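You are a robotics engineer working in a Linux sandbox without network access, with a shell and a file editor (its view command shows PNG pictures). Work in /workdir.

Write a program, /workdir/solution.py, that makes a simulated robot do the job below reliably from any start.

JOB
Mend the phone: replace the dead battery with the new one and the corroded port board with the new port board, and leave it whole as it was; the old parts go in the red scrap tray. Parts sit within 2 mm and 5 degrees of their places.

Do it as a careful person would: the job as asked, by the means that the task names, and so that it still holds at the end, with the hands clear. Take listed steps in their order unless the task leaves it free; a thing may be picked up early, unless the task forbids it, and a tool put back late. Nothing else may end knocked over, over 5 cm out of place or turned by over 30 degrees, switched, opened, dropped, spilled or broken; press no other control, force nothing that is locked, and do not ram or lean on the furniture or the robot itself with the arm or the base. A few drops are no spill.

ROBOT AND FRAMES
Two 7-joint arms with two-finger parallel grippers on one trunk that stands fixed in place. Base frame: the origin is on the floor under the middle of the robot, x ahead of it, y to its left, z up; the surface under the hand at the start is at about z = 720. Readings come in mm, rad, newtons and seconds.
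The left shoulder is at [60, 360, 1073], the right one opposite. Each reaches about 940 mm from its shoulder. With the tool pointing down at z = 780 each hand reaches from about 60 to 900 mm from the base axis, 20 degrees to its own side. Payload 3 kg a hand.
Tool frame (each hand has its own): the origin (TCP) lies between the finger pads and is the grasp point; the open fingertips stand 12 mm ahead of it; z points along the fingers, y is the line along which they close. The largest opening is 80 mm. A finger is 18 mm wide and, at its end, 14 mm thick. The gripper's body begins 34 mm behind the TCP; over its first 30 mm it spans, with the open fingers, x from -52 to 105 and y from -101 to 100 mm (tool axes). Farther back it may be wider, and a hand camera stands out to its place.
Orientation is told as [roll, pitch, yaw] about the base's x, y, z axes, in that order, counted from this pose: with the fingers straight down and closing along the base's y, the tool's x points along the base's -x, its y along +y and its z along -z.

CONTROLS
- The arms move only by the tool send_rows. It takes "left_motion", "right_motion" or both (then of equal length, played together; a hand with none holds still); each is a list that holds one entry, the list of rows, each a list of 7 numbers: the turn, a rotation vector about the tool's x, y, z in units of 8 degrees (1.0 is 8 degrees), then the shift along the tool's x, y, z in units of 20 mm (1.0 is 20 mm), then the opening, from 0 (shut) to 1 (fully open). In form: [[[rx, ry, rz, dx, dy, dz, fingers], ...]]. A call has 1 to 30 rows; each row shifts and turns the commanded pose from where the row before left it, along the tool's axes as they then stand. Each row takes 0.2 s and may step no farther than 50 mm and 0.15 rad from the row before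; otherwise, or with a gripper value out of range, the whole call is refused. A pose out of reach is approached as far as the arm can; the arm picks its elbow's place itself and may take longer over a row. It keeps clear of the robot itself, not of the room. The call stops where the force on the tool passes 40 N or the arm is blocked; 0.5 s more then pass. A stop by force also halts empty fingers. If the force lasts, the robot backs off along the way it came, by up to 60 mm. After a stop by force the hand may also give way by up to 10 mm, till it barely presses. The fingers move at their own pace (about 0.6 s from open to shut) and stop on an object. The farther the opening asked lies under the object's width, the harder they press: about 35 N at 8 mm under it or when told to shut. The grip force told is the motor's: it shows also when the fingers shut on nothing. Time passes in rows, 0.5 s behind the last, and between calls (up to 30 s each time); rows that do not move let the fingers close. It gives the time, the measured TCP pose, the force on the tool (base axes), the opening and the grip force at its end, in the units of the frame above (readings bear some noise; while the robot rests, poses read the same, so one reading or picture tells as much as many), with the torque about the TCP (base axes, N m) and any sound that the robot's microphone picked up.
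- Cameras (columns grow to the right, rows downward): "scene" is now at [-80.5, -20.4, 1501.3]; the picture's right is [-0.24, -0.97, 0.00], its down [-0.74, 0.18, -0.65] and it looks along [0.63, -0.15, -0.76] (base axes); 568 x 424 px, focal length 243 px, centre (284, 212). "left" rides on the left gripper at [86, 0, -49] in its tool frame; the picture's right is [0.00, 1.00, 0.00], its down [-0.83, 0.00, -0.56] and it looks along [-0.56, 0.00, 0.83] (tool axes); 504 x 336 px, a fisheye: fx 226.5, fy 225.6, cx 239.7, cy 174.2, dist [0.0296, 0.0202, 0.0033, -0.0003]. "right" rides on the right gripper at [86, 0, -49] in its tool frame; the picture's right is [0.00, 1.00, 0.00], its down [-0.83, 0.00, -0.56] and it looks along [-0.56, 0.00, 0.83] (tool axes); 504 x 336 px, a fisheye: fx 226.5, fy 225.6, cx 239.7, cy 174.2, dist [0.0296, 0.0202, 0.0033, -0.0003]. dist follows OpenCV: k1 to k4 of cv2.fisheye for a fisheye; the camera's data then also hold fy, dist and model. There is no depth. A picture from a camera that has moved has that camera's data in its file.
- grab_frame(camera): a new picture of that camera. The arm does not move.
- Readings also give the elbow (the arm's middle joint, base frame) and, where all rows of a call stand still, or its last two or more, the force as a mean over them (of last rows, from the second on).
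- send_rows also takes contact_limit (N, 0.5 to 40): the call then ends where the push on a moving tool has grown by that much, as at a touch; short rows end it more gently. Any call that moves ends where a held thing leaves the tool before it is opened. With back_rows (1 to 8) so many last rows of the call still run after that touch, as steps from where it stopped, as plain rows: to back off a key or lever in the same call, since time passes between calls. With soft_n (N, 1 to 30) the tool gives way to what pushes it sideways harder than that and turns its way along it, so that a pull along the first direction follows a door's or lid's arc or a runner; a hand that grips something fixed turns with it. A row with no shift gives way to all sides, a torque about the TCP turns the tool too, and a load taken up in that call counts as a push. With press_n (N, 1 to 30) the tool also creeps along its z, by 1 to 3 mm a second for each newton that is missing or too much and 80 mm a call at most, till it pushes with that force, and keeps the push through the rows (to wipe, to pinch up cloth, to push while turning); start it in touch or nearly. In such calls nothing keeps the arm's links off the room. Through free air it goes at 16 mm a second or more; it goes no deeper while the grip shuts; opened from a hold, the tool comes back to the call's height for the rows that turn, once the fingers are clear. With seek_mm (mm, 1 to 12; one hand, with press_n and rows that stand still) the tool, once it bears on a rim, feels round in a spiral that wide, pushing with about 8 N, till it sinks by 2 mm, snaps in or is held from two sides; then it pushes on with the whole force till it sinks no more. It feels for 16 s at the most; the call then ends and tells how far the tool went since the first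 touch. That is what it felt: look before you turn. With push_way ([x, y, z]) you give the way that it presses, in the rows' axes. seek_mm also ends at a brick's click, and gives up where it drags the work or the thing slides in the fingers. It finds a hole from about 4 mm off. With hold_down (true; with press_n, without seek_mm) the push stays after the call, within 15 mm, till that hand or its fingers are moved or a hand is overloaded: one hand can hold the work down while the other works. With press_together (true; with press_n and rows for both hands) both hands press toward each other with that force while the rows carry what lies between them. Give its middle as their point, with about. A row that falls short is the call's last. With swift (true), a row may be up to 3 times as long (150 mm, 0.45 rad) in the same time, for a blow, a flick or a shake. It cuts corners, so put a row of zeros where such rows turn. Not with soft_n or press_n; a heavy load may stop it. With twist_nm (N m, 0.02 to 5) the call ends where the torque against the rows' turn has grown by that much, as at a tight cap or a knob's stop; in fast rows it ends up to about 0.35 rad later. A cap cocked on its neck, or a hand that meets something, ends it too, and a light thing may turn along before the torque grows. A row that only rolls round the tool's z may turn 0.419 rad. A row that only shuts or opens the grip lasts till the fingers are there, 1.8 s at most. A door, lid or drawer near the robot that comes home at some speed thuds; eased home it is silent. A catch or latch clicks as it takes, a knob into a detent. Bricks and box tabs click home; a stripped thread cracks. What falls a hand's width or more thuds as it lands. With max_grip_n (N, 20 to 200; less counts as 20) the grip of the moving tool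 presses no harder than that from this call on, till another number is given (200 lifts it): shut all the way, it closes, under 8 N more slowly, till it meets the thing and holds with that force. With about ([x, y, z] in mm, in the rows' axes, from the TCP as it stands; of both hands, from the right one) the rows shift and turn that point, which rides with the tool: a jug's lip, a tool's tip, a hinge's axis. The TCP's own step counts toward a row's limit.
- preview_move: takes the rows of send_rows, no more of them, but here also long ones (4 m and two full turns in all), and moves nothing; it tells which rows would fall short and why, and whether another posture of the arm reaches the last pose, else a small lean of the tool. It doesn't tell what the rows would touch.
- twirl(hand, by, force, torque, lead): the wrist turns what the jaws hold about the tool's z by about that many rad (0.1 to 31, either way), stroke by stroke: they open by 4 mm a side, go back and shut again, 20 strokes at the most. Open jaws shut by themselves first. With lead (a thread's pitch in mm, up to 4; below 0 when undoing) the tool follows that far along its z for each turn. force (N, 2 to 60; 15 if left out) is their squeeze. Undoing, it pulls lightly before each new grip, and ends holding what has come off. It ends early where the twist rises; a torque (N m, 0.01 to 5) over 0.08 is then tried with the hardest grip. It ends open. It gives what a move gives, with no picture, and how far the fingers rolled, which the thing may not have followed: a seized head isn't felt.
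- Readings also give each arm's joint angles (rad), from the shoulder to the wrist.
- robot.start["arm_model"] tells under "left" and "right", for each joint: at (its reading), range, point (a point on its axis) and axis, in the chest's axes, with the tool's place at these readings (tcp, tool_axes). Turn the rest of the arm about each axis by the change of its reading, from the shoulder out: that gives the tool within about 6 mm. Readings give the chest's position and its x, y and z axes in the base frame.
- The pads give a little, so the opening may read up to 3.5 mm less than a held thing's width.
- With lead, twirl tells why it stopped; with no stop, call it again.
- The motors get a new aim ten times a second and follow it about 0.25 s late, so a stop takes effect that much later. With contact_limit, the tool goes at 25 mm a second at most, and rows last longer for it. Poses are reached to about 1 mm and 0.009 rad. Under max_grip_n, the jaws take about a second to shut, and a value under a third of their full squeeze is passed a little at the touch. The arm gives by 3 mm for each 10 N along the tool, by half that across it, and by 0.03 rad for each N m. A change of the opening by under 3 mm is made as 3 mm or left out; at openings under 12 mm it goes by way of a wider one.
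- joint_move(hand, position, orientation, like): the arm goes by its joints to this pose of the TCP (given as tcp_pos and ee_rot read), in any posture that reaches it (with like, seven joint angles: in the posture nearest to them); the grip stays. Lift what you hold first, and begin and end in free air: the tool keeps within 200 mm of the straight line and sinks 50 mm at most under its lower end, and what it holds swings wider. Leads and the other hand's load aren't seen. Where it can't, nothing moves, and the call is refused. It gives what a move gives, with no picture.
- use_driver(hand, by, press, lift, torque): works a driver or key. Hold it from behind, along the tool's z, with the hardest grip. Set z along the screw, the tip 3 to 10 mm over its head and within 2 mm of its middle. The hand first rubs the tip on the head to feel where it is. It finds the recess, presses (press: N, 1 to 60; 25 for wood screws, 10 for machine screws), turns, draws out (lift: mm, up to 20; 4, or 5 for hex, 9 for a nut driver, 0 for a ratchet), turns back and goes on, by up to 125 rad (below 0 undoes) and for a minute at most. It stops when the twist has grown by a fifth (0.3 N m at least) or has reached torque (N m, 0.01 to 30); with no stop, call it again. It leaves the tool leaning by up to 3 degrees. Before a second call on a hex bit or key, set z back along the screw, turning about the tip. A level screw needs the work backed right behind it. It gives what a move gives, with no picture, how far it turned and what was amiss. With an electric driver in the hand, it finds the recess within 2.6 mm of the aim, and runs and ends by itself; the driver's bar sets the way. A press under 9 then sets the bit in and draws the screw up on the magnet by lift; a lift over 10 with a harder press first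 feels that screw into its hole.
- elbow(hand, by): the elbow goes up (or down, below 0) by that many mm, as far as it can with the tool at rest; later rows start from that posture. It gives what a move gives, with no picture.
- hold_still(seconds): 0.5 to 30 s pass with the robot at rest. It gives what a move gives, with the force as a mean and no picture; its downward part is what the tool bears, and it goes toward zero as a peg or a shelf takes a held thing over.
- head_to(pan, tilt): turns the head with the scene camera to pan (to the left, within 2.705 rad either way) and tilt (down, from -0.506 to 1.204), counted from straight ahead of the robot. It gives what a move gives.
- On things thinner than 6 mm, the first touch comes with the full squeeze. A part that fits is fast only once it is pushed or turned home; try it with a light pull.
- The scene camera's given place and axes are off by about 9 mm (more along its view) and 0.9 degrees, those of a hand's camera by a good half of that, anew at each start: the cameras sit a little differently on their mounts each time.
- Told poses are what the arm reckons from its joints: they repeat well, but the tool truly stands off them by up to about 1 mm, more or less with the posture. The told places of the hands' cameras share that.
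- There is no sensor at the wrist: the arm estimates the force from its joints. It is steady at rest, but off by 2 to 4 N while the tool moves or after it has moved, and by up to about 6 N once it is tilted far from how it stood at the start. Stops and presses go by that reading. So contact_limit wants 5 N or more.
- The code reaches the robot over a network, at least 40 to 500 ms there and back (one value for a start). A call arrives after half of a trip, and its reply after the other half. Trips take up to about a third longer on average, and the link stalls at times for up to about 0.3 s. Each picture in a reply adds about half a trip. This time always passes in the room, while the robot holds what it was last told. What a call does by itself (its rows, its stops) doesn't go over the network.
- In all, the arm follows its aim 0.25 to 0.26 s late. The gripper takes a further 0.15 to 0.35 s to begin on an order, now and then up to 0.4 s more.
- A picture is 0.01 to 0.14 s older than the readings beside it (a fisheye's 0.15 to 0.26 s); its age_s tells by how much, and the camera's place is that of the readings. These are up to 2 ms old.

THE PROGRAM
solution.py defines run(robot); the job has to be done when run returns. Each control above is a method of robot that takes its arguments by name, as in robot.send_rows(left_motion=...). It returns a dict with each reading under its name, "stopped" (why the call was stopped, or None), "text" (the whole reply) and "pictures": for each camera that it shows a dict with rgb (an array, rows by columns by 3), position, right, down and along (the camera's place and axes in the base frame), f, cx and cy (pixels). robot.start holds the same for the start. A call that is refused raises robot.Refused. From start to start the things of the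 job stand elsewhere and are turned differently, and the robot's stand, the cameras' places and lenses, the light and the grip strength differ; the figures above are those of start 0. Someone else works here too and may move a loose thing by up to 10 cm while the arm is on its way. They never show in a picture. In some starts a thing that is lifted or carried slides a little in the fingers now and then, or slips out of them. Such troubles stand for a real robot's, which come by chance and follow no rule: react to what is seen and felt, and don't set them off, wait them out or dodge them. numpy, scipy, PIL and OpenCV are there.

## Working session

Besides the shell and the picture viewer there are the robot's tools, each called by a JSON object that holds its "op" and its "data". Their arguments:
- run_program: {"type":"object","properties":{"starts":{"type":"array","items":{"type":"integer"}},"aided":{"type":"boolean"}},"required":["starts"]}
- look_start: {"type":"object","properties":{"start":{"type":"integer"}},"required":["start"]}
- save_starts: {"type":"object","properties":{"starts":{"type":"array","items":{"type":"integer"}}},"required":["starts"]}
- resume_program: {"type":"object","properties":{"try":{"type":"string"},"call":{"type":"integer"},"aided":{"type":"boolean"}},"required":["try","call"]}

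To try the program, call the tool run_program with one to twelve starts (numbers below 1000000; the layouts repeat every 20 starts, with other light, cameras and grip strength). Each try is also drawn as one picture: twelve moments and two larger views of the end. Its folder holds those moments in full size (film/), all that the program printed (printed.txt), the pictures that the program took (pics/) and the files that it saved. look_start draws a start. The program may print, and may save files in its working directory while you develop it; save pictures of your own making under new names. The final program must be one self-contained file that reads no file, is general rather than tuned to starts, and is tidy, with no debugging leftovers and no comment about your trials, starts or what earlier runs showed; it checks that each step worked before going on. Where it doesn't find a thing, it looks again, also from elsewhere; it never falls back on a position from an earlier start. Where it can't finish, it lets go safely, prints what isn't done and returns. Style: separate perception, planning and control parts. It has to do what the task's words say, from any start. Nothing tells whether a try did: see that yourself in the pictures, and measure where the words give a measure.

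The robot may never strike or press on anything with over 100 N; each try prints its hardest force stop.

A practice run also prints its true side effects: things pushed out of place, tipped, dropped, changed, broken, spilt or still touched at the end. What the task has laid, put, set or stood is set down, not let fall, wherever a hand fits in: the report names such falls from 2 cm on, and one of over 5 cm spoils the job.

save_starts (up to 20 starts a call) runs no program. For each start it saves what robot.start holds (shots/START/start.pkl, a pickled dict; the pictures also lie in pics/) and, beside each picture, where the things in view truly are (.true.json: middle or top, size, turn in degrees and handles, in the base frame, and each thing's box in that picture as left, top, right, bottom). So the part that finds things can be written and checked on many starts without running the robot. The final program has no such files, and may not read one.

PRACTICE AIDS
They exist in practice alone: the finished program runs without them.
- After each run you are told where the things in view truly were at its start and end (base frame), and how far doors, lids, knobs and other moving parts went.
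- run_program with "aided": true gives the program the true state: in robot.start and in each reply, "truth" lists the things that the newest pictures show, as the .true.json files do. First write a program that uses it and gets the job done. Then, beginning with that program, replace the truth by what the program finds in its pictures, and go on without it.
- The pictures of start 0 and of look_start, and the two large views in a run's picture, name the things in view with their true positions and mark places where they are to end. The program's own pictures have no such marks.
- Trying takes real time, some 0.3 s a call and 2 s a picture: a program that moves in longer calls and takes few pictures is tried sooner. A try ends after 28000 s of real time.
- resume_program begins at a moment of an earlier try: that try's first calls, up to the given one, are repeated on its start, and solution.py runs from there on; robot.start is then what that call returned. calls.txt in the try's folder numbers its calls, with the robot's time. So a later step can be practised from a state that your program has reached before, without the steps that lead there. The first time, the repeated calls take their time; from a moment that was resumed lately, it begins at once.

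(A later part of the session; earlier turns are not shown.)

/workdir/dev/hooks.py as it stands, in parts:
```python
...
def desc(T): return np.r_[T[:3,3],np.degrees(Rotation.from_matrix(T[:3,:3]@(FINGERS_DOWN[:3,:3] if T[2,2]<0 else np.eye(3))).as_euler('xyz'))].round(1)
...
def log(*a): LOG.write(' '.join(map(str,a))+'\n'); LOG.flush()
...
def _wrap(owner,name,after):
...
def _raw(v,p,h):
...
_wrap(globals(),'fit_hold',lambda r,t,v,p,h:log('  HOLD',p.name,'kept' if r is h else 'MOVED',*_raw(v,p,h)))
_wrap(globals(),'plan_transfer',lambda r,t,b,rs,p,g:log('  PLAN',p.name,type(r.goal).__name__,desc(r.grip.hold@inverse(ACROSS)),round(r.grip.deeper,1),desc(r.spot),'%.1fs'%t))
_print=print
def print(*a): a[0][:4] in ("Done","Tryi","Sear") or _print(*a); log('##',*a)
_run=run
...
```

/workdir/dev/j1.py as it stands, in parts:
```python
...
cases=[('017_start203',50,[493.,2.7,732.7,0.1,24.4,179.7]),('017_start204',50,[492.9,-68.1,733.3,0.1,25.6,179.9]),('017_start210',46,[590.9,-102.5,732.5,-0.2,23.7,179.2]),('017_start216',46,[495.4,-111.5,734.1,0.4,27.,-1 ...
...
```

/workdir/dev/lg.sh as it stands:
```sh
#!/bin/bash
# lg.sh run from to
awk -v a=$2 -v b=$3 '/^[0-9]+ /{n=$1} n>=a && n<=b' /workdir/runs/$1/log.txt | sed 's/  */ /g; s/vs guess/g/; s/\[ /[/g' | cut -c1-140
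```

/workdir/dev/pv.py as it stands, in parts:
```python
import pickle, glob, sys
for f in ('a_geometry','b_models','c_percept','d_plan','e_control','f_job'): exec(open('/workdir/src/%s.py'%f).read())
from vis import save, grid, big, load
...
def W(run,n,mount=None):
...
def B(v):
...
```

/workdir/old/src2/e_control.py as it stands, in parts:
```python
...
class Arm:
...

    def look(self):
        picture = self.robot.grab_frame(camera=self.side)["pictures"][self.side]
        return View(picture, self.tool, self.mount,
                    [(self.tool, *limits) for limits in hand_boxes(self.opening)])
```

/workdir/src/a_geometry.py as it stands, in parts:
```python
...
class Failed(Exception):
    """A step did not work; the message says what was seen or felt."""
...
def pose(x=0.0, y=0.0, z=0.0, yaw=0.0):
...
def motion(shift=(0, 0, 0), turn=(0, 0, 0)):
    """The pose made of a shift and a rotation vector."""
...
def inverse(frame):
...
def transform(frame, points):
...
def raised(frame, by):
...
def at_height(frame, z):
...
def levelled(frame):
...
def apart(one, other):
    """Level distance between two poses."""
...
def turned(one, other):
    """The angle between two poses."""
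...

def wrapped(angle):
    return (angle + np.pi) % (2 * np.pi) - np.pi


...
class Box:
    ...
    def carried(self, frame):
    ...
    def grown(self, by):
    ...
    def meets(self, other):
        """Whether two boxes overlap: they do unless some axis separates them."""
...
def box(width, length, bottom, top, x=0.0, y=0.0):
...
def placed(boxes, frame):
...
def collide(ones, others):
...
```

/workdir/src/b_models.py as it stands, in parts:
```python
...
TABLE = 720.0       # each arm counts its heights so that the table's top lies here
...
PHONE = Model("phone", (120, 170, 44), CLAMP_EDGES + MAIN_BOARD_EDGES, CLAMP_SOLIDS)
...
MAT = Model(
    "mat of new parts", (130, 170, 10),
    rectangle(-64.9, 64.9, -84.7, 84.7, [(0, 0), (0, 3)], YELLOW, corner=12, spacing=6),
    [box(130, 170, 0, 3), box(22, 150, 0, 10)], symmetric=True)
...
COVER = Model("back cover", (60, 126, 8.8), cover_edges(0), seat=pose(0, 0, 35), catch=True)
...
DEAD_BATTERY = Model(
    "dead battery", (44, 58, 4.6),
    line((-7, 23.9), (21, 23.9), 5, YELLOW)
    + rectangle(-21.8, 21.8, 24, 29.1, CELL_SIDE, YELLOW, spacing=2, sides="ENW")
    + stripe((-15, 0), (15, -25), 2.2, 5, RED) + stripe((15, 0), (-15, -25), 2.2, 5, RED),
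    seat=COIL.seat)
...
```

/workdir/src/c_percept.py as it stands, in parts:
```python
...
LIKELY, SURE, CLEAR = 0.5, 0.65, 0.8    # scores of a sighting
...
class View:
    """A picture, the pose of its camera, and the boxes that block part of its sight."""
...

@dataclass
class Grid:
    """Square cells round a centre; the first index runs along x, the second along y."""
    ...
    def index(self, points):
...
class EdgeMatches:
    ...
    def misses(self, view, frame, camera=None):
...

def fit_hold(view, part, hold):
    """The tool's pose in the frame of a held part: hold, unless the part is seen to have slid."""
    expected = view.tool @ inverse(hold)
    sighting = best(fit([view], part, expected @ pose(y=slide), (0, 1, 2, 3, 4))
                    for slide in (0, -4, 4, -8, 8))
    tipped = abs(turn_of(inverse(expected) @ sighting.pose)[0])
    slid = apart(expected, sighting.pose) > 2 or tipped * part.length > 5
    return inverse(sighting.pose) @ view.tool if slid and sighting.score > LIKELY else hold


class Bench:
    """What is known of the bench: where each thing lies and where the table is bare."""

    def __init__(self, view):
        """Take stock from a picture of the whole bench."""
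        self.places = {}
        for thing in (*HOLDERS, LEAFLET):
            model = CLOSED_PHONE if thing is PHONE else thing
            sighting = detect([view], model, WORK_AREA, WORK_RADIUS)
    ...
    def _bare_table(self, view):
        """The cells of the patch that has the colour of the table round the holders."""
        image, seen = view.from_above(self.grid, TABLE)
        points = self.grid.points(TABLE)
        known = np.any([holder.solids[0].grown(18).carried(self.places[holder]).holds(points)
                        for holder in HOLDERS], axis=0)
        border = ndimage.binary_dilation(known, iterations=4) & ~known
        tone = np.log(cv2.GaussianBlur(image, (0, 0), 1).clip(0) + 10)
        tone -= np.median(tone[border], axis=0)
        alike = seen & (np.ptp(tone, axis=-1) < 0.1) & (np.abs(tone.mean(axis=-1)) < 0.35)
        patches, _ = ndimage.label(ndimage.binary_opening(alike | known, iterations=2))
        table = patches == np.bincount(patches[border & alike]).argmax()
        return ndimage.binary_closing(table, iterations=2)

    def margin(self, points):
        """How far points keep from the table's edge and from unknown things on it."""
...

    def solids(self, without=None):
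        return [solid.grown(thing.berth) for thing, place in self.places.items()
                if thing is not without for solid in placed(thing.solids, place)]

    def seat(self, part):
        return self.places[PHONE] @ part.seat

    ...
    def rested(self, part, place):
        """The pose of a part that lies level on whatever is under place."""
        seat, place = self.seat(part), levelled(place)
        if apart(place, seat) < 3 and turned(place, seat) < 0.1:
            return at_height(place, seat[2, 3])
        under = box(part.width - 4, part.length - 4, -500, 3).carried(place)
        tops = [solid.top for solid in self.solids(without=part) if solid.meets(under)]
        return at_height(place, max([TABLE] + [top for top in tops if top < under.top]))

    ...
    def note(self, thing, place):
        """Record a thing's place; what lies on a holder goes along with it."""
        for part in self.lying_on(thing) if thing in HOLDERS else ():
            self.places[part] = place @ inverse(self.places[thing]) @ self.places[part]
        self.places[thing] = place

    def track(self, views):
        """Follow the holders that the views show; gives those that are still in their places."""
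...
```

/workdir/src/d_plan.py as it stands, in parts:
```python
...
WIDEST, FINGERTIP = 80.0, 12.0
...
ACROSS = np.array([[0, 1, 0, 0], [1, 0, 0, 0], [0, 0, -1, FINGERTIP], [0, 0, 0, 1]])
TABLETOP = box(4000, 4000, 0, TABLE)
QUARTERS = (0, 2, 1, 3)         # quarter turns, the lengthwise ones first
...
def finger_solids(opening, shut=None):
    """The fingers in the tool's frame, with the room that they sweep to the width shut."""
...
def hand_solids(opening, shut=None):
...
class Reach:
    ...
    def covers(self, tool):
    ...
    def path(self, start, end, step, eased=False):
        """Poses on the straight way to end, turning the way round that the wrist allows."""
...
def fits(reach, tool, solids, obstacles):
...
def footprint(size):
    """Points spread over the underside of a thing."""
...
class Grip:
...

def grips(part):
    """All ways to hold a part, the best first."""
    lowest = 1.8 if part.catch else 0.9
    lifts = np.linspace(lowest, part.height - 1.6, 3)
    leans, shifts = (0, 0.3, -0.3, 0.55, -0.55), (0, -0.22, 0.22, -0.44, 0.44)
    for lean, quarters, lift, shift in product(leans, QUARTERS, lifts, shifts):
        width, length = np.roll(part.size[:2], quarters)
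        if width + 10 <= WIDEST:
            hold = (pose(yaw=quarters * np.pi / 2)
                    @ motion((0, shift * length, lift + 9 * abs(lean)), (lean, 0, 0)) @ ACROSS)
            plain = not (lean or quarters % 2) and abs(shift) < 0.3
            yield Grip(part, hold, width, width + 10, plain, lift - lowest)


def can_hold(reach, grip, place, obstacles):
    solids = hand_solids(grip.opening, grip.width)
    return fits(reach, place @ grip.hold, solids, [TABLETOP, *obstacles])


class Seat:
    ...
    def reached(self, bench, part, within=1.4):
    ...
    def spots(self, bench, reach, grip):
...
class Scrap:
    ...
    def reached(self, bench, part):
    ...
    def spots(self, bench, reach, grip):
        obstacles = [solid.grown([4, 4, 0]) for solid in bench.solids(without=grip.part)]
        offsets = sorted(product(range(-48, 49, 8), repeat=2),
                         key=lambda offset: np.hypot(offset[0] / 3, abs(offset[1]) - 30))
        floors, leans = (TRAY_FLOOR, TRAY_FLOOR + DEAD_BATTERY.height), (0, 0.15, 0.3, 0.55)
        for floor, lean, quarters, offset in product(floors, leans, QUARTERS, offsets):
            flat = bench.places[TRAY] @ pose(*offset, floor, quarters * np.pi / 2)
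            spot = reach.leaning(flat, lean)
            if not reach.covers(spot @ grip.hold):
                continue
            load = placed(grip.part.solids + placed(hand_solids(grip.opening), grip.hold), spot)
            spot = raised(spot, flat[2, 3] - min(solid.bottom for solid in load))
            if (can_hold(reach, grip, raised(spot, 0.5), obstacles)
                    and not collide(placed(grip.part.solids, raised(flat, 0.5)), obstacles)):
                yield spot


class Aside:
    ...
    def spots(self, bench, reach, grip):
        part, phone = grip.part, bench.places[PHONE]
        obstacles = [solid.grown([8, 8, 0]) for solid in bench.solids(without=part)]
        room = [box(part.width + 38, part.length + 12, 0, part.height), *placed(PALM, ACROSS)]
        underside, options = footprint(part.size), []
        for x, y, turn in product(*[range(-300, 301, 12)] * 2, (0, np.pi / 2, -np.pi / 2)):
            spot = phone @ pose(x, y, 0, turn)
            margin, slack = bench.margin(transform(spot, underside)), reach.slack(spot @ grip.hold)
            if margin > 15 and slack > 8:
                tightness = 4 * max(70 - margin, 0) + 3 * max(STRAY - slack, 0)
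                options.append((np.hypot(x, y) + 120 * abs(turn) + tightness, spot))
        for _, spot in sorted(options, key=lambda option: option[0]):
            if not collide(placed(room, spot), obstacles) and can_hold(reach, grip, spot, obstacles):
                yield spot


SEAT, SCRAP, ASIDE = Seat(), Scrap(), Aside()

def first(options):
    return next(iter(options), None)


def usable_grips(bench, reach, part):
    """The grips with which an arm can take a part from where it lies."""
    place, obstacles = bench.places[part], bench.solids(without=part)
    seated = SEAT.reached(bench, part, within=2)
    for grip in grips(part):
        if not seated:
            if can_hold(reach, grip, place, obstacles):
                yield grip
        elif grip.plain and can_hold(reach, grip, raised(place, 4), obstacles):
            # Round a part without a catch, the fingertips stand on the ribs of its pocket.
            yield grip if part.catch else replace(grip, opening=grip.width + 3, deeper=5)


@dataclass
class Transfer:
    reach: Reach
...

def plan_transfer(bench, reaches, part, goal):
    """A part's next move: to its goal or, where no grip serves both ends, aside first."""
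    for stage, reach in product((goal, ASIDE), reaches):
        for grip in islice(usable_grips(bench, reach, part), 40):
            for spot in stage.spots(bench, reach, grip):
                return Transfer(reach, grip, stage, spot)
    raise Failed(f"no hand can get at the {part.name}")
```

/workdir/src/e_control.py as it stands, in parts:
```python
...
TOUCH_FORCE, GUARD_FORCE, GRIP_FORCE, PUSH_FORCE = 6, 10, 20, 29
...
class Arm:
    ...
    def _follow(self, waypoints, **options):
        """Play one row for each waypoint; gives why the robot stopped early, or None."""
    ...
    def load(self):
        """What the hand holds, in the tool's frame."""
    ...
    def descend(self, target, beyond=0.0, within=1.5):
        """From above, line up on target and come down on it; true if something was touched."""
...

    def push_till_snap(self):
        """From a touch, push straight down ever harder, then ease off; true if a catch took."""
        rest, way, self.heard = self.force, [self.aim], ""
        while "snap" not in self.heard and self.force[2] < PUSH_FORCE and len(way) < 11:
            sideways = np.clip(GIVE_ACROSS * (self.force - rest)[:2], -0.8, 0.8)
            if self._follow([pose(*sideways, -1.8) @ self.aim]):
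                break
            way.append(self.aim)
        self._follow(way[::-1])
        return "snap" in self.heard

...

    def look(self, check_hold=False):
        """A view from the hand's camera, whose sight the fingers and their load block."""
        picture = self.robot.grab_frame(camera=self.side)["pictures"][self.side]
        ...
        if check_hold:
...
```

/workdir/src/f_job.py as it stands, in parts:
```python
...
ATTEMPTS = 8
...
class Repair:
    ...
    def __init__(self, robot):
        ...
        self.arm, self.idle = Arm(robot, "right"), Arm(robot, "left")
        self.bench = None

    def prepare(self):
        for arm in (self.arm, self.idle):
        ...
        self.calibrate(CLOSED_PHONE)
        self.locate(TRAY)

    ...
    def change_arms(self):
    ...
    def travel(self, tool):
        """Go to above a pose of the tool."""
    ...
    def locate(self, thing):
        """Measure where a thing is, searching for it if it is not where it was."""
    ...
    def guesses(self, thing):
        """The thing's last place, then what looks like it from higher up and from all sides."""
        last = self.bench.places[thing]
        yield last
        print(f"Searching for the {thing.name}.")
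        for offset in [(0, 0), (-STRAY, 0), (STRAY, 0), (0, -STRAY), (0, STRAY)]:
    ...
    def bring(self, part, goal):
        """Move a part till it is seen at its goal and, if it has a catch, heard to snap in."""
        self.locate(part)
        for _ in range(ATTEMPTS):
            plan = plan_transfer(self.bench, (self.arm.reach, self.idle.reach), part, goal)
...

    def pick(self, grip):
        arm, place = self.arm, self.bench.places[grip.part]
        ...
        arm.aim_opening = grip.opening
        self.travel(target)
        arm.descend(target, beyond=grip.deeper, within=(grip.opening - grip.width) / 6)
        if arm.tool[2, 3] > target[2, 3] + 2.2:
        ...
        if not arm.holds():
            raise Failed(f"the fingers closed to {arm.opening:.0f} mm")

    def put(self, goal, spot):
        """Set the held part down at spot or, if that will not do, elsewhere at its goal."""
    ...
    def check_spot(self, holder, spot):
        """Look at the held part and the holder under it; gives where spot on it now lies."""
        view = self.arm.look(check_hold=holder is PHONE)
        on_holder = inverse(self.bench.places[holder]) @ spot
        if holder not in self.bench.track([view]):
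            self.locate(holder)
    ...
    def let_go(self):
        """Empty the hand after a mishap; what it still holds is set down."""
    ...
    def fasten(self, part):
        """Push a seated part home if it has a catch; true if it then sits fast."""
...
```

```bash
cd /workdir && grep -E "coil" runs/017_start214/log.txt | sed 's/  */ /g' | cut -c1-150; dev/lg.sh 017_start214 62 70; for f in runs/017_*/log.txt; do awk -v f=$(basename $(dirname $f)) '/truth/{t=$0} /## Trying/{print substr(f,10), substr($0,length($0)-22,60), "|", t}' $f; done | sed 's/  */ /g; s/truth//; s/ was stopped: dropped.//' | cut -c1-100
```

```text
 SPOT 65 coil plate 0.95 [ 610. -12.1 755.5 0. 0. -179.9] vs guess [0.2 0.3 0. 0.2] seat [0.1 0.2 0. 0. 0. 0.3] 0.1s
 PLAN coil plate Aside [0. 0. 1.8 0. 0. 0. ] 0.0 [490.5 102.4 720. 0. 0. 179.9] 0.4s
 truth coil plate [ 610. -12. 767. -180. 0.]
 DROP coil plate
 truth coil plate [549. 22. 733. 170. 21.]
## Trying again with the coil plate: the right hand was stopped: dropped.
 SPOT 78 coil plate 0.79 [549.6 21.3 730.6 -21.5 -3.3 82.7] vs guess [-23.9 47.1 10.6 -97.5] 1.9s
 SPOT 82 coil plate 0.86 [550. 21.8 729.8 3. -20.4 -9.6] vs guess [ 0.5 0. -0.9 -91. ] 0.9s
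 PLAN coil plate Aside [-23.3 0. 4.6 0. 0. 90. ] 2.8 [ 490.3 102.4 720. 0. 0. -180. ] 0.4s
 truth coil plate [550. 22. 734. 174. 20.]
 truth coil plate [550. 22. 743. 174. 21.]
 truth coil plate [497. 103. 762. -44. 5.]
 truth coil plate [489. 101. 759. 3. 2.]
 truth coil plate [489. 101. 732. 3. 2.]
 truth coil plate [489. 102. 723. 3. 1.]
 SPOT 98 coil plate 1.00 [ 489.2 101.5 720. 0. 0. -177.3] vs guess [1.1 1.3 0. 3. ] 0.1s
## Done: take out the coil plate.
## Not done: put the dead battery in the scrap tray; put the corroded port board in the scrap tray; fit the new port board; fit the new battery; refit
62 t147 r n13 [638.2 39.3 813.5] [-0.1 -0.3 90.2] o68.4 g0 F[-0.2 0.3 -1.1] 
63 pic right
64 t149 r n7 [582.2 39. 813.2] [-0.1 -0.3 90.2] o68.4 g0 F[1.3 0.3 0.2] 
65 pic right
 SPOT 65 coil plate 0.95 [610. -12.1 755.5 0. 0. -179.9] g [0.2 0.3 0. 0.2] seat [0.1 0.2 0. 0. 0. 0.3] 0.1s
 PLAN coil plate Aside [0. 0. 1.8 0. 0. 0. ] 0.0 [490.5 102.4 720. 0. 0. 179.9] 0.4s
66 t152 r n5 [610.2 -12.4 813.5] [-0.1 -0.3 90.2] o63.4 g0 F[0. 2.1 -1.4] 
67 t155 r n13 [610.2 -12.7 777.4] [-0.1 -0.3 90.2] o63.4 g0 F[-0.7 0. -0.8] CL 
68 t156 r n1 [610.2 -12.7 777.6] [-0.1 -0.3 90.2] o63.4 g0 F[-0.7 -0.1 -0.9] 
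69 t158 r n12 [610.1 -12.7 770.6] [-0.1 -0.3 90.2] o63.4 g0 F[-0.6 0.7 -0.2] CL 
70 t160 r n4 [610.2 -12.6 770.7] [-0.1 -0.3 90.2] o52.4 g18 F[-0.4 0.6 -0.2] 
200 d |  back cover [ 610. -167. 738. -180. 13.]
200 d |  coil plate [ 610. -12. 760. -180. 0.]
200 d |  loudspeaker [600. 33. 759. 180. 6.]
200 d |  corroded port board [613. 35. 759. 175. 3.]
200 d |  new port board [508. -14. 722. 7. 0.]
200 came down on something. |  new port board [508. -14. 722. 7. 0.]
200 came down on something. |  new port board [508. -14. 722. 7. 0.]
200 came down on something. |  new port board [508. -14. 722. 7. 0.]
200 came down on something. |  new port board [508. -14. 722. 7. 0.]
200 d |  back cover [ 612. -184. 724. -180. 0.]
202 d |  coil plate [ 560. -12. 760. -180. 0.]
202 d |  loudspeaker [493. 43. 732. 180. 21.]
202 d |  dead battery [ 752. -107. 726. -180. 0.]
202 d |  corroded port board [628. -28. 733. 153. 29.]
202 d |  new port board [554. 30. 759. 179. 5.]
202 d |  new battery [ 387. -86. 732. -178. 16.]
202 d |  loudspeaker [473. 18. 723. 80. 0.]
202 d |  coil plate [ 559. -149. 723. 180. 0.]
203 d |  back cover [ 490. 3. 736. -180. 24.]
204 d |  back cover [ 492. -68. 737. -180. 26.]
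205 d |  loudspeaker [ 660. -170. 729. 180. 0.]
205 d |  new battery [649. -24. 760. 178. 2.]
207 d |  back cover [718. 60. 760. -90. 0.]
207 d |  loudspeaker [605. 64. 723. -80. 0.]
207 d |  corroded port board [825. 288. 726. -3. 0.]
207 d |  new port board [ 693. -113. 725. -85. 0.]
207 d |  new battery [762. -79. 725. -75. 0.]
207 d |  loudspeaker [604. 65. 723. -79. 0.]
207 d |  coil plate [695. 265. 723. -90. 0.]
207 d |  back cover [683. 178. 724. -90. 0.]
209 d |  loudspeaker [ 560. 32. 760. -180. 0.]
209 d |  dead battery [ 567. -16. 760. -180. 1.]
209 d |  corroded port board [ 641. -23. 730. -163. 21.]
209 d |  new port board [352. -50. 732. 168. 0.]
209 d |  loudspeaker [ 558. -70. 759. -180. 2.]
209 d |  coil plate [ 555. -11. 760. -179. 7.]
209 d |  back cover [ 508. -116. 734. -163. 12.]
209 s now the measured one. |  back cover [ 512. -116. 734. -157. 13.]
210 d |  back cover [ 589. -102. 736. 179. 23.]
211 d |  loudspeaker [ 559. -184. 723. 179. 0.]
211 d |  dead battery [ 719. -144. 739. -180. 27.]
211 d |  new port board [391. -49. 732. 161. 18.]
211 no room to put it down. |  new port board [ 560. -17. 763. -180. 10.]
211 d |  loudspeaker [ 559. -184. 723. -180. 0.]
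211 d |  coil plate [ 473. 3. 723. -180. 0.]
214 d |  back cover [638. -77. 753. 146. 24.]
214 d |  coil plate [549. 22. 733. 170. 21.]
214 d |  loudspeaker [ 532. -128. 723. 180. 0.]
214 d |  dead battery [702. -83. 722. 180. 0.]
216 d |  back cover [ 493. -112. 738. -180. 27.]
219 d |  back cover [ 633. -61. 736. -180. 22.]
219 d |  loudspeaker [ 542. -47. 760. -179. 7.]
219 d |  corroded port board [ 638. -83. 730. -176. 23.]
219 fingers closed to 0 mm. |  corroded port board [ 639. -91. 730. -180. 22.]
219 d |  loudspeaker [524. -51. 752. 179. 29.]
219 d |  coil plate [ 562. -94. 761. -179. 2.]
219 ingers closed to 43 mm. |  coil plate [ 561. -94. 761. -176. 2.]
```

```bash
cd /workdir && n=$(grep -n "DROP new port" runs/017_start200/log.txt | cut -d: -f1); sed -n "$n,+95p" runs/017_start200/log.txt | grep -E "SPOT|PLAN|touch|##|NOTE" | sed 's/  */ /g' | cut -c1-150 | head -24; grep BENCH runs/017_start200/log.txt; echo; n=$(grep -n "now the measured one" runs/017_start209/log.txt | tail -1| cut -d: -f1); sed -n "$((n-12)),+13p" runs/017_start209/log.txt | sed 's/  */ /g' | cut -c1-250; echo;  n=$(grep -n "no room to put" runs/017_start211/log.txt | tail -1| cut -d: -f1); sed -n "$((n-20)),+21p" runs/017_start211/log.txt | sed 's/  */ /g' | cut -c1-150
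```

```text
## Trying again with the new port board: the right hand was stopped: dropped.
 SPOT 211 new port board 0.98 [507.8 -14.9 720. 0. 0. 6.9] vs guess [ 83.7 30.3 -37.1 -174.9] 3.4s
 SPOT 216 new port board 0.99 [508. -14.9 720. 0. 0. 7.2] vs guess [0.2 0.1 0. 0.3] 0.1s
 PLAN new port board Aside [ 0. 0. 0.9 0. 0. 180. ] 0.0 [525.8 -54.5 720. 0. 0. -90. ] 0.9s
218 t437 r n15 [508.1 -14.5 747.8] [-0.1 -0.1 97.2] o54.6 g0 F[-0.2 -0.8 0.2] CL touch
## Trying again with the new port board: the fingers came down on something.
 SPOT 223 new port board 1.00 [507.8 -14.8 720. 0. 0. 7.2] vs guess [-0.1 0.1 0. -0. ] 0.1s
 PLAN new port board Aside [ 0. 0. 0.9 0. 0. 180. ] 0.0 [525.8 -54.5 720. 0. 0. -90. ] 1.1s
225 t458 r n14 [508.5 -14.3 748. ] [ 0. 0. 96.9] o54.8 g0 F[ 0.5 -1. -1.1] CL touch
## Trying again with the new port board: the fingers came down on something.
 SPOT 230 new port board 0.99 [508. -14.8 720. 0. 0. 7.4] vs guess [ 0.1 -0. 0. 0.2] 0.1s
 PLAN new port board Aside [ 0. 0. 0.9 0. 0. 180. ] 0.0 [525.8 -54.5 720. 0. 0. -90. ] 0.7s
232 t479 r n14 [507.9 -14.4 747.6] [-0.2 -0.3 97. ] o54.6 g0 F[-1.4 -1.4 0.2] CL touch
## Trying again with the new port board: the fingers came down on something.
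 SPOT 237 new port board 1.00 [508. -14.8 720. 0. 0. 7.2] vs guess [ 0.1 -0. 0. -0.1] 0.1s
 PLAN new port board Aside [ 0. 4.2 0.9 0. 0. 180. ] 0.0 [525.8 -54.5 720. 0. 0. -90. ] 1.0s
239 t500 r n14 [509.1 -10.4 747.7] [-0.2 -0.1 97.3] o54.8 g0 F[ 0.7 -1.7 -0.6] CL touch
## Trying again with the new port board: the fingers came down on something.
 SPOT 244 new port board 0.99 [508. -14.8 720. 0. 0. 7.5] vs guess [-0. 0. 0. 0.2] 0.1s
 PLAN new port board Aside [ 0. 4.2 0.9 0. 0. 180. ] 0.0 [525.8 -54.5 720. 0. 0. -90. ] 0.7s
254 t541 r n22 [529.5 -54.2 732.9] [0. 0.4 0. ] o43.0 g17 F[-0.5 -1.7 0.5] CL touch
 SPOT 260 new port board 0.96 [525.4 -54.6 720. 0. 0. -89.7] vs guess [0.4 0.7 0. 0.3] 0.1s
 PLAN new port board Seat [0. 0. 0.9 0. 0. 0. ] 0.0 [609.8 30.5 755.5 0. 0. 180. ] 0.0s
271 t579 r n22 [609.6 31.8 769. ] [ 0.2 0.1 90. ] o43.0 g17 F[ 0.1 -0.7 -0.4] CL touch
  BENCH {'phone': [613.4, -6.8, 179.7], 'scrap tray': [806.3, -131.0, -0.4], 'mat of new parts': [436.2, -125.5, 28.7], 'leaflet': [643.4, -293.9, -179.5]}

368 pic right
 SPOT 368 back cover 0.99 [ 508.6 -115.4 730.3 -3.7 11.9 -162.8] vs guess [-0.1 -0.5 0.1 0.1] 0.1s
 PLAN back cover Aside [ 0. 55.4 4.5 0. 0. 0. ] 2.7 [ 679.4 19.1 720. 0. 0. -179.8] 0.7s
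369 t679 r n6 [ 522.6 -170.3 802.7] [-11.8 -3.8 108.4] o70.7 g0 F[-0.6 0.2 -4.1] 
370 t683 r n18 [ 523. -170.2 751.8] [-11.9 -3.8 108.4] o70.7 g0 F[-0.7 -0.7 -1.3] CL 
371 t684 r n1 [ 523. -170. 750.5] [-11.8 -3.8 108.4] o70.7 g0 F[-0.4 0.1 -1.3] 
372 t688 r n16 [ 522.7 -170.3 742.6] [-11.7 -3.8 108.4] o70.4 g0 F[-0.2 -0.5 0.4] CL 
373 t690 r n4 [ 522.8 -170.3 741.5] [-11.7 -3.6 108.4] o59.5 g18 F[ 0.2 -0.1 -1.9] 
374 t691 r n4 [ 523.2 -170.1 750.4] [-11.7 -3.6 108.4] o59.5 g17 F[-0.9 0. -2. ] 
 truth back cover [ 508. -116. 743. -164. 12.]
375 t693 r n17 [ 525.7 -167.1 782.8] [-11.7 -3.5 107.9] o49.6 g0 F[-0.5 -1.1 -2.1] STOP stopped in row 5 (right hand): the held thing left the tool; the commanded pose is now the measured one
 truth back cover [ 512. -116. 734. -157. 13.]
## Trying again with the back cover: the right hand was stopped in row 5 (right hand): the held thing left the tool; the commanded pose is now the measured one.
376 t694 r n3 [ 525.8 -167.3 782.7] [-11.7 -3.5 107.9] o67.5 g0 F[-0.8 -0.4 -1.4] 

181 t388 r n7 [ 448.1 -125.4 782.7] [-0.2 -0.3 90.4] o27.0 g0 F[-0.7 1.9 1.4] 
182 pic right
 SPOT 182 new port board 0.99 [ 476.6 -187.2 720. 0. 0. -178. ] vs guess [-0.3 -0.5 0. 1.8] 0.1s
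 PLAN new port board Seat [0. 0. 0.9 0. 0. 0. ] 0.0 [ 559.7 -18.7 755.5 0. 0. -179.9] 0.0s
183 t391 r n5 [ 476.4 -186.9 783. ] [-0.2 -0.3 91.8] o54.1 g0 F[-0.5 2.5 -0.2] 
184 t395 r n15 [ 476.9 -187.1 740.8] [-0.3 -0.3 91.9] o54.1 g0 F[0.9 1.1 0.3] CL 
185 t396 r n1 [ 477. -187.3 740.8] [-0.3 -0.3 91.9] o54.1 g0 F[0.9 1. 0.2] 
186 t399 r n12 [ 477.3 -186.6 733.7] [-0.3 -0.3 91.9] o54.1 g0 F[1. 2.5 0.9] CL 
187 t401 r n4 [ 477.3 -186.6 733.8] [-0.3 -0.3 91.8] o43.2 g19 F[1. 2.5 0.9] 
188 t403 r n4 [ 476.9 -186.3 742.3] [-0.2 -0.3 91.8] o43.2 g19 F[ 0.3 1.5 -1.3] 
 truth new port board [ 477. -187. 730. -178. 0.]
189 t407 r n16 [559.5 -18.2 779.5] [-0.1 0. 90.2] o43.2 g19 F[-2. 0.5 -0.1] 
 truth new port board [ 560. -19. 767. -180. 0.]
190 pic right
 HOLD new port board MOVED [ 0.8 2.3 -0.2 -3. -9.9 0.1] 0.71
 track [('phone', 0.99), ('mat o', 1.0)]
191 t408 r n3 [557.9 -15.1 777. ] [-10.1 3. 89.9] o43.2 g19 F[0.1 0.7 0. ] 
 truth new port board [ 560. -17. 765. -180. 10.]
192 t411 r n23 [557.8 -15. 774.7] [-10. 3. 89.9] o43.2 g18 F[0.1 0.6 1.4] CL touch
 truth new port board [ 560. -17. 763. -180. 10.]
## Trying again with the new port board: there is no room to put it down.
193 t413 r n21 [557.9 -14.9 774.7] [-10. 3. 89.9] o43.2 g18 F[-0.3 0.8 1.4] CL touch
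```

```bash
cd /workdir && grep -h HOLD runs/01[4-7]_*/log.txt | wc -l; grep -H "HOLD.*MOVED" runs/01[3-7]_*/log.txt | sed 's/  */ /g'; grep -h "HOLD new port" runs/01[5-7]_*/log.txt | sed 's/  */ /g' | awk '{print $NF}' | sort | tr '\n' ' '; echo; python3 dev/slides.py 013 014 015 016 | head -40;  n=$(grep -n "no room to put" runs/017_start211/log.txt | tail -1| cut -d: -f1); sed -n "$((n)),+24p" runs/017_start211/log.txt | sed 's/  */ /g' | cut -c1-150
```

```text
156
runs/013_start1/log.txt: HOLD dead battery MOVED [ 0.3 -2.5 -1.1 -0.1 0.2 -0. ] 0.85
runs/013_start1/log.txt: HOLD dead battery MOVED [ 0.4 -2. -1.1 0.2 -0.2 -0. ] 0.95
runs/013_start18/log.txt: HOLD corroded port board MOVED [ 0.5 2.3 1.9 1.9 -2.4 -0. ] 0.70
runs/013_start5/log.txt: HOLD corroded port board MOVED [ 0.3 -1.6 -1.2 -29. 4.7 -2.8] 0.71
runs/013_start5/log.txt: HOLD corroded port board MOVED [ 1.2 4.4 3.2 -23.5 3.4 0.1] 0.70
runs/013_start5/log.txt: HOLD corroded port board MOVED [ 0.4 -1.8 -1.3 -26.6 3.3 -2. ] 0.67
runs/013_start5/log.txt: HOLD corroded port board MOVED [ 0.4 -1.5 -1.2 -27.4 3.4 -1.9] 0.78
runs/017_start211/log.txt: HOLD new port board MOVED [ 0.8 2.3 -0.2 -3. -9.9 0.1] 0.71
0.60 0.60 0.60 0.62 0.62 0.62 0.65 0.68 0.70 0.70 0.70 0.71 0.73 0.73 0.73 0.73 0.75 0.75 0.75 0.75 0.75 0.75 0.78 0.78 0.78 0.78 0.78 0.78 0.78 0.81 0.81 0.81 
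013_start1 139 dead battery [ 1.2  1.7  0.1 -0.3  0. ] 43.0 18
013_start10 122 corroded port board [-0.1 -0.7 -0.3 -0.7 17. ] 43.0 19
013_start11 100 dead battery [-1.9 -0.1 -0.1 -0.3  0. ] 42.9 20
013_start18 119 corroded port board [ 0.4  0.4  0.8 -0.1  3. ] 43.2 19
013_start3 42 back cover [ 0.5 -0.5 -3.2  0.   0. ] 59.2 21
013_start3 105 dead battery [-0.4  1.8  0.  -0.3  0. ] 43.0 17
013_start3 163 new port board [  0.4  -0.8   0.7  -0.1 -24. ] 18.1 17
013_start3 167 new port board [ 0.1  0.2  0.9  0.  -2. ] 18.1 17
013_start4 76 loudspeaker [ 0.  -0.1 -2.9  0.   0. ] 52.1 18
013_start5 102 dead battery [0.8 0.9 0.2 0.2 9. ] 43.0 19
013_start6 116 dead battery [ -0.4  -0.2  -0.4  -1.3 -29. ] 43.2 18
013_start8 106 dead battery [-2.1  0.3 -0.1 -0.4  1. ] 43.2 17
013_start9 100 dead battery [ 1.7  0.9 -0.6 -0.5  0. ] 43.2 16
014_start3 76 back cover [ -0.1   0.3   0.3   0.3 -16. ] 59.4 17
015_start10 117 corroded port board [ 0.3  0.3 -0.4 -0.1  7. ] 43.0 19
015_start12 56 back cover [ -0.3   0.1  -0.3  -0.2 -16. ] 59.3 17
015_start12 278 coil plate [-0.1  0.5 -3.9  0.   0. ] 52.2 16
015_start14 117 corroded port board [ 0.3 -0.6  0.3 -0.7  9. ] 43.1 18
015_start2 97 dead battery [-2.2  1.1  0.3  0.   0. ] 43.1 17
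015_start27 98 dead battery [1.  2.1 0.2 0.4 0. ] 43.0 17
015_start27 121 corroded port board [ 1.9  0.2  0.1 -0.2  0. ] 43.0 18
015_start3 247 back cover [-0.1  0.2 -2.4  0.   0. ] 59.4 17
015_start5 99 dead battery [ 0.7  0.6 -0.1  0.2  9. ] 43.0 18
015_start5 124 corroded port board [-0.6 -0.4  0.3 -1.3 17. ] 43.0 18
016_start105 98 dead battery [ 0.4 -0.7  0.4  0.2  8. ] 42.9 20
016_start105 102 dead battery [-0.5  0.2 -0.  -0.1 -2. ] 43.2 20
016_start105 107 dead battery [ 0.8 -0.8 -0.3  0.1 -2. ] 43.2 20
016_start105 108 dead battery [-3.3  1.2 -7.9 -0.7 47. ] 42.9 20
016_start105 131 corroded port board [ 0.3 -1.2  0.2  0.2  9. ] 42.9 20
016_start114 79 loudspeaker [ 0.3  0.1 -2.5  0.   0. ] 52.0 17
## Trying again with the new port board: there is no room to put it down.
193 t413 r n21 [557.9 -14.9 774.7] [-10. 3. 89.9] o43.2 g18 F[-0.3 0.8 1.4] CL touch
194 t415 r n3 [558. -14.9 774.7] [-10. 3. 89.9] o52.0 g0 F[0. 0.7 0.9] 
 truth new port board [560. -17. 758. 178. 6.]
195 t418 r n8 [587.8 43.9 813.3] [-0.2 -0.3 90.3] o52.0 g0 F[-0.1 0.9 -0.9] 
196 pic right
197 t420 r n7 [531.5 43.4 813.3] [-0.2 -0.3 90.3] o52.0 g0 F[1.7 2.3 0.7] 
198 pic right
 SPOT 198 new port board 1.00 [559.4 -16.1 757. -7.3 0. 178.3] vs guess [-0.1 -2.3 1.5 -1.7] seat [-0.1 -2.9 1.5 -7.3 0. -1.7] 0.1s
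 PLAN new port board Seat [ 0. -4.2 0.9 0. 0. 0. ] 0.0 [ 559.3 -19. 755.5 0. 0. -180. ] 0.0s
199 t422 r n5 [559.8 -13.7 813.6] [-0.4 -7.3 88.5] o55.1 g0 F[-0.4 2.5 -0.8] 
200 t426 r n12 [560.2 -13.1 777.7] [-0.3 -7.2 88.5] o55.1 g0 F[0.9 0. 0.7] CL 
201 t426 r n1 [560.3 -13.1 778. ] [-0.4 -7.3 88.5] o55.1 g0 F[1.1 0.2 0.7] 
202 t430 r n12 [560. -13.1 771.3] [-0.4 -7.3 88.5] o55.1 g0 F[0.2 0.7 1.1] CL 
203 t432 r n4 [560. -13.1 771.4] [-0.3 -7.3 88.5] o43.2 g18 F[0.2 0.7 1. ] 
204 t434 r n4 [560.4 -13.2 780.1] [ 0.1 -7.3 88.4] o43.2 g16 F[-1. 1.1 -0.5] 
 truth new port board [561. -17. 768. 178. 7.]
205 t436 r n4 [560.2 -14.2 780.6] [-0.2 -0.2 90.1] o43.2 g16 F[ 0.2 1.2 -1.2] 
 truth new port board [ 560. -19. 769. -180. 1.]
206 pic right
 HOLD new port board kept [ 0.1 -1.5 -0.1 0. 1.1 -0. ] 0.60
 track [('phone', 0.99), ('mat o', 0.97)]
207 t437 r n1 [559.8 -13.1 776. ] [-0.2 -0.2 90.1] o43.2 g16 F[ 0.3 0.8 -0.3] 
 truth new port board [ 560. -18. 764. -180. 1.]
208 t438 r n1 [559.8 -14.3 776. ] [-0.2 -0.2 90.1] o43.2 g16 F[ 0.5 1.2 -0.7] 
```

```bash
cd /workdir && cat dev/ed.py && cp -r src old/src_017 && cat > /tmp/e.py <<'E'
import re
def rd(f): return open('/workdir/src/'+f).read()
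def sub(f,a,b):
    s=rd(f); assert s.count(a)==1,(f,a,s.count(a)); open('/workdir/src/'+f,'w').write(s.replace(a,b))
def between(f,a,b,new):
    s=rd(f); i=s.index(a); j=s.index(b,i); open('/workdir/src/'+f,'w').write(s[:i]+new+s[j:])
between('c_percept.py','def fit_hold','class Bench','')
sub('c_percept.py','''        """Record a thing's place; what lies on a holder goes along with it."""
''','''        """Record a thing's place; what lies on a holder goes along with it."""
        if thing.symmetric and turned(place, self.places[thing]) > np.pi / 2:
            place = place @ pose(yaw=np.pi)
''')
between('e_control.py','    def look(self, check_hold','\n\n\n','''    def look(self):
        """A view from the hand's camera, whose sight the fingers and their load block."""
        picture = self.robot.grab_frame(camera=self.side)["pictures"][self.side]
        fingers = [solid.grown(2.5) for solid in finger_solids(self.opening)]
        return View(picture, self.tool, self.mount, placed(fingers + self.load(), self.tool))''')
sub('f_job.py','''        """Look at the held part and the holder under it; gives where spot on it now lies."""
        view = self.arm.look(check_hold=holder is PHONE)
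        on_holder = inverse(self.bench.places[holder]) @ spot
        if holder not in self.bench.track([view]):''','''        """Look at the holder under the held part; gives where spot on it now lies."""
        on_holder = inverse(self.bench.places[holder]) @ spot
        if holder not in self.bench.track([self.arm.look()]):''')
sub('d_plan.py','TABLETOP = box(4000, 4000, 0, TABLE)','TABLETOP = box(4000, 4000, 0, TABLE - 1)')
between('d_plan.py','def grips(part)','def can_hold','''def grips(part, play=10):
    """All ways to hold a part, the best first; the open fingers have this much play round it."""
    lowest = 1.8 if part.catch else 0.9
    lifts = np.linspace(lowest, part.height - 1.6, 3)
    leans, shifts = (0, 0.3, -0.3, 0.55, -0.55), (0, -0.22, 0.22, -0.44, 0.44)
    for lean, quarters, lift, shift in product(leans, QUARTERS, lifts, shifts):
        width, length = np.roll(part.size[:2], quarters)
        if width + play <= WIDEST:
            hold = (pose(yaw=quarters * np.pi / 2)
                    @ motion((0, shift * length, lift + 9 * abs(lean)), (lean, 0, 0)) @ ACROSS)
            plain = not (lean or quarters % 2) and abs(shift) < 0.3
            yield Grip(part, hold, width, width + play, plain, lift - lowest)


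''')
between('d_plan.py','def first(options)','@dataclass\nclass Transfer','''def usable_grips(bench, reach, part):
    """The grips with which an arm can take a part from where it lies, the roomiest first."""
    place = bench.places[part]
    if SEAT.reached(bench, part, within=2):
        for grip in grips(part):
            if grip.plain and can_hold(reach, grip, raised(place, 4), bench.solids(without=part)):
                # Round a part without a catch, the fingertips stand on the ribs of its pocket.
                yield grip if part.catch else replace(grip, opening=grip.width + 3, deeper=5)
        return
    for play, berth in (10, 2), (5, 1.5), (4, 0):
        obstacles = bench.solids(without=part, berth=berth)
        yield from (grip for grip in grips(part, play) if can_hold(reach, grip, place, obstacles))


''')
sub('d_plan.py','[solid.grown([4, 4, 0]) for solid in bench.solids(without=grip.part)]','bench.solids(without=grip.part, berth=4)')
sub('d_plan.py','[solid.grown([8, 8, 0]) for solid in bench.solids(without=part)]','bench.solids(without=part, berth=8)')
between('c_percept.py','    def solids(self, without','    def seat','''    def solids(self, without=None, berth=0.0):
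        """The room that the things take up, widened by berth."""
        return [solid.grown(thing.berth).grown([berth, berth, 0])
                for thing, place in self.places.items() if thing is not without
                for solid in placed(thing.solids, place)]

''')
s=rd('d_plan.py'); s=s[:s.index('def plan_transfer')]+'''def plan_transfer(bench, reaches, part, goal, misses):
    """A part's next move: to its goal or, where no grip serves both ends, aside first.

    misses are the poses of the tool in which the part could not be taken before.
    """
    for stage, reach in product((goal, ASIDE), reaches):
        for grip in islice(usable_grips(bench, reach, part), 60):
            if not any(alike(bench.places[part] @ grip.hold, miss) for miss in misses):
                for spot in stage.spots(bench, reach, grip):
                    return Transfer(reach, grip, stage, spot)
    return None


@dataclass
class Drag:
    reach: Reach
    part: Model
    start: np.ndarray       # the tool, with its shut fingertips on the part
    shift: np.ndarray


def plan_drag(bench, reaches, part):
    """The shortest slide that takes a hemmed-in part to where the fingers fit round it."""
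    place, obstacles = bench.places[part], bench.solids(without=part)
    lying = at_height(levelled(place), max(TABLE, part.solids[0].carried(place).bottom) + 1)
    roomy = bench.solids(without=part, berth=3)
    for distance, angle, reach in product((20, 40, 60, 90), np.radians(range(0, 360, 30)), reaches):
        shift = pose(distance * np.cos(angle), distance * np.sin(angle))
        spot = shift @ lying
        if (bench.margin(transform(spot, footprint(part.size))) < 15
                or collide(placed(part.solids, spot), roomy)
                or not any(can_hold(reach, grip, spot, roomy) for grip in grips(part))):
            continue
        for quarters in QUARTERS:
            start = levelled(place @ pose(z=part.height, yaw=quarters * np.pi / 2)) @ ACROSS
            solids = [*hand_solids(0), part.solids[0].grown(-1.5).carried(inverse(start) @ place)]
            way = reach.path(start, shift @ start, 5)
            if all(fits(reach, tool, solids, obstacles) for tool in way):
                return Drag(reach, part, start, shift)
    raise Failed(f"no hand can get at the {part.name}")


'''
open('/workdir/src/d_plan.py','w').write(s)
sub('a_geometry.py','''def wrapped(angle)''','''def alike(one, other):
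    return apart(one, other) < 3 and turned(one, other) < 0.1


def wrapped(angle)''')
sub('c_percept.py','if apart(place, seat) < 3 and turned(place, seat) < 0.1:','if alike(place, seat):')
sub('c_percept.py','alike = seen &','matching = seen &')
sub('c_percept.py','(alike | known','(matching | known')
sub('c_percept.py','border & alike','border & matching')
sub('f_job.py','''        last = self.bench.places[thing]
        expected = apart(sighting.pose, last) < 3 and turned(sighting.pose, last) < 0.1
        if expected or sighting.score > SURE:''','''        if sighting.score > SURE or alike(sighting.pose, self.bench.places[thing]):''')
between('f_job.py','        self.locate(part)\n        for _ in range(ATTEMPTS)','    def pick','''        self.misses = []
        self.locate(part)
        for _ in range(ATTEMPTS):
            reaches = self.arm.reach, self.idle.reach
            plan = (plan_transfer(self.bench, reaches, part, goal, self.misses)
                    or plan_drag(self.bench, reaches, part))
            try:
                self.carry_out(plan)
            except Failed as trouble:
                print(f"Trying again with the {part.name}: {trouble}.")
                self.let_go()
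            self.locate(part)
            if goal.reached(self.bench, part) and (goal is not SEAT or self.fasten(part)):
                return
        raise Failed(f"the {part.name} did not get to its place")

    def carry_out(self, plan):
        if plan.reach is self.idle.reach:
            self.change_arms()
        elif isinstance(plan, Drag):
            self.drag(plan)
        else:
            self.pick(plan.grip)
            self.put(plan.goal, plan.spot)

    def drag(self, plan):
        self.arm.aim_opening = 0
        self.travel(plan.start)
        if not self.arm.descend(plan.start, beyond=5):
            raise Failed("the fingertips did not feel it")
        self.arm.slide(plan.shift)
        self.bench.note(plan.part, plan.shift @ self.bench.places[plan.part])

''')
sub('f_job.py','''        self.travel(target)
        arm.descend(target, beyond=grip.deeper''','''        self.misses.append(target)
        self.travel(target)
        arm.descend(target, beyond=grip.deeper''')
sub('f_job.py','''            raise Failed(f"the fingers closed to {arm.opening:.0f} mm")
''','''            raise Failed(f"the fingers closed to {arm.opening:.0f} mm")
        self.misses.clear()
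''')
sub('f_job.py','        self.bench = None\n','        self.bench = None\n        self.misses = []        # poses of the tool in which the present part could not be taken\n')
sub('f_job.py','        self.misses = []\n        self.locate','        self.locate')
sub('e_control.py','    def push_till_snap','''    def slide(self, shift):
        """From a touch, move along the table while pressing lightly on what was touched."""
        self._follow(self.reach.path(self.aim, shift @ self.aim, 3), press_n=TOUCH_FORCE)
        self.aim = at_height(self.aim, self.tool[2, 3])

    def push_till_snap''')
h=open('/workdir/dev/hooks.py').read()
h=re.sub(r"def _raw.*\n.*\n","",h); h=re.sub(r"_wrap\(globals\(\),'fit_hold'.*\n","",h)
h=h.replace("lambda r,t,b,rs,p,g:log('  PLAN'","lambda r,t,b,rs,p,g,m:r and log('  PLAN'").replace("round(r.grip.deeper,1),","round(r.grip.deeper,1),round(r.grip.opening-r.grip.width),")
h=h.replace("_print=print\n","_wrap(globals(),'plan_drag',lambda r,t,b,rs,p:log('  DRAG',p.name,desc(r.start),r.shift[:2,3],'%.1fs'%t))\n_print=print\n")
open('/workdir/dev/hooks.py','w').write(h)
E
python3 /tmp/e.py; grep -n "first(\|tilt_of" src/*.py; cd dev; cat > j2.py <<'E'
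from j1 import *
import time
for run,n,P in cases:
    v=W(run,n); b=B(v); part=DEAD_BATTERY if '214' in run else COVER
    b.margin=lambda p:100
    b.places[part]=motion(P[:3],Rotation.from_euler('xyz',P[3:],degrees=True).as_rotvec())
    rs=[reach('right'),reach('left')]
    t=time.time(); r=plan_transfer(b,rs,part,ASIDE,[])
    print(run,r and (desc(r.grip.hold@inverse(ACROSS)),r.grip.opening),time.time()-t)
    t=time.time(); r=plan_drag(b,rs,part); print('   ',desc(r.start),r.shift[:2,3],time.time()-t)
E
python3 j2.py
```

```text
def sub(p,*pairs):
    p='/workdir/'+p; s=open(p).read()
    for a,b in zip(pairs[::2],pairs[1::2]):
        assert s.count(a)==1,(p,a,s.count(a)); s=s.replace(a,b)
    open(p,'w').write(s)
def between(p,a,b,new):
    p='/workdir/'+p; s=open(p).read(); i=s.index(a); j=s.index(b,i) if b else len(s)
    open(p,'w').write(s[:i]+new+s[j:])
src/a_geometry.py:59:def tilt_of(frame):
017_start203 (array([0. , 0. , 7.2, 0. , 0. , 0. ]), np.int64(65)) 0.2686898708343506Traceback (most recent call last):
  File "/workdir/dev/j2.py", line 10, in <module>
    t=time.time(); r=plan_drag(b,rs,part); print('   ',desc(r.start),r.shift[:2,3],time.time()-t)
                     ~~~~~~~~~^^^^^^^^^^^
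  File "<string>", line 299, in plan_drag
j1.Failed: no hand can get at the back cover
```

```bash
cd /workdir/dev; cat > j3.py <<'E'
from j1 import *
for run,n,P in cases:
    v=W(run,n); b=B(v); part=DEAD_BATTERY if '214' in run else COVER
    b.margin=lambda p:100
    place=b.places[part]=motion(P[:3],Rotation.from_euler('xyz',P[3:],degrees=True).as_rotvec())
    r=reach('right'); obstacles=b.solids(without=part); roomy=b.solids(without=part,berth=3)
    lying = at_height(levelled(place), max(TABLE, part.solids[0].carried(place).bottom) + 1)
    print(run,desc(lying),desc(b.places[MAT]),desc(b.places[PHONE]))
    for d in (20,40,60,90):
        row=''
        for a in np.radians(range(0,360,30)):
            shift=pose(d*np.cos(a),d*np.sin(a)); spot=shift@lying
            if collide(placed(part.solids, spot), roomy): row+='c'; continue
            if not any(can_hold(r, grip, spot, roomy) for grip in grips(part)): row+='g'; continue
            ok=False
            for q in QUARTERS:
                start = levelled(place @ pose(z=part.height, yaw=q * np.pi / 2)) @ ACROSS
                solids = [*hand_solids(0), part.solids[0].grown(-1.5).carried(inverse(start) @ place)]
                ok|=all(fits(r, tool, solids, obstacles) for tool in r.path(start, shift @ start, 5))
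            row+='+' if ok else 'w'
        print('  ',d,row)
E
python3 j3.py
```

```text
017_start203 [493.     2.7  721.21   0.     0.   179.7 ] [ 397.22 -115.34  720.      0.      0.      9.83] [560.5  -18.67 720.     0.     0.   179.9 ]
   20 cccccccccccc
   40 cccccccccccc
   60 ccccwccccccc
   90 ccccwwcccccc
017_start204 [492.9  -68.1  721.24   0.     0.   179.9 ] [ 416.02 -237.06  720.      0.      0.     -0.05] [558.95 -68.1  720.     0.     0.   179.79]
   20 cccccccccccc
   40 cccccggccccc
   60 cccc+++ccccc
   90 cccc+++ccccc
017_start210 [ 590.9  -102.5   721.24    0.      0.    179.2 ] [ 471.7  -196.15  720.      0.      0.     13.18] [ 659.8  -117.78  720.      0.      0.   -179.94]
   20 cccccccccccc
   40 cccccccccccc
   60 cccc+ccccccc
   90 cccc+ccccccc
017_start216 [ 495.4  -111.5   721.09    0.      0.   -179.8 ] [ 390.26 -251.99  720.      0.      0.    -10.38] [ 560.27 -118.04  720.      0.      0.    179.96]
   20 cccccccccccc
   40 cccccgcccccc
   60 cccc++cccccc
   90 cccc++cccccc
017_start214 [701.5 -83.7 721.    0.    0.  179.7] [436.16 -29.9  720.     0.     0.     5.  ] [609.88 -18.07 720.     0.     0.   179.99]
   20 cc++cccccccc
   40 ccc+cccccccc
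   60 ccw+cccccccc
   90 ccw+cccccccc
```

```bash
cd /workdir/dev; cat > j4.py <<'E'
from j1 import *
run,n,P=cases[0]
v=W(run,n); b=B(v); part=COVER
place=b.places[part]=motion(P[:3],Rotation.from_euler('xyz',P[3:],degrees=True).as_rotvec())
r=reach('right'); shift=pose(-30,52)
for q in (0,1):
  start = levelled(place @ pose(z=part.height, yaw=q * np.pi / 2)) @ ACROSS
  solids = [*hand_solids(0), part.solids[0].grown(-1.5).carried(inverse(start) @ place)]
  for tool in r.path(start, shift @ start, 15):
    print(r.covers(tool),[(i,th.name,j) for i,s in enumerate(placed(solids,tool)) for th,p in b.places.items() if th is not part for j,x in enumerate(placed(th.solids,p)) if s.meets(x.grown(th.berth))])
print({k.name:desc(p) for k,p in b.places.items()})
E
python3 j4.py
```

```text
True []
True []
True [(6, 'mat of new parts', 0)]
True []
True []
True []
True []
True [(6, 'mat of new parts', 0)]
True []
True []
{'phone': array([560.5 , -18.67, 720.  ,   0.  ,   0.  , 179.9 ]), 'scrap tray': array([ 755.76, -142.96,  720.  ,    0.  ,    0.  ,   -0.14]), 'mat of new parts': array([ 397.22, -115.34,  720.  ,    0.  ,    0.  ,    9.83]), 'leaflet': array([ 619.8 , -251.29,  720.  ,    0.  ,    0.  ,  177.49]), 'back cover': array([493. ,   2.7, 732.7,   0.1,  24.4, 179.7]), 'coil plate': array([560.51, -12.67, 755.5 ,   0.  ,   0.  , 179.9 ]), 'loudspeaker': array([560.59,  30.33, 755.5 ,   0.  ,   0.  , 179.9 ]), 'dead battery': array([560.51, -12.67, 755.5 ,   0.  ,   0.  , 179.9 ]), 'corroded port board': array([560.59,  30.33, 755.5 ,   0.  ,   0.  , 179.9 ]), 'new battery': array([ 397.22, -115.34,  730.  ,    0.  ,    0.  , -179.16]), 'new port board': array([ 397.22, -115.34,  730.  ,    0.  ,    0.  , -179.16])}
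```

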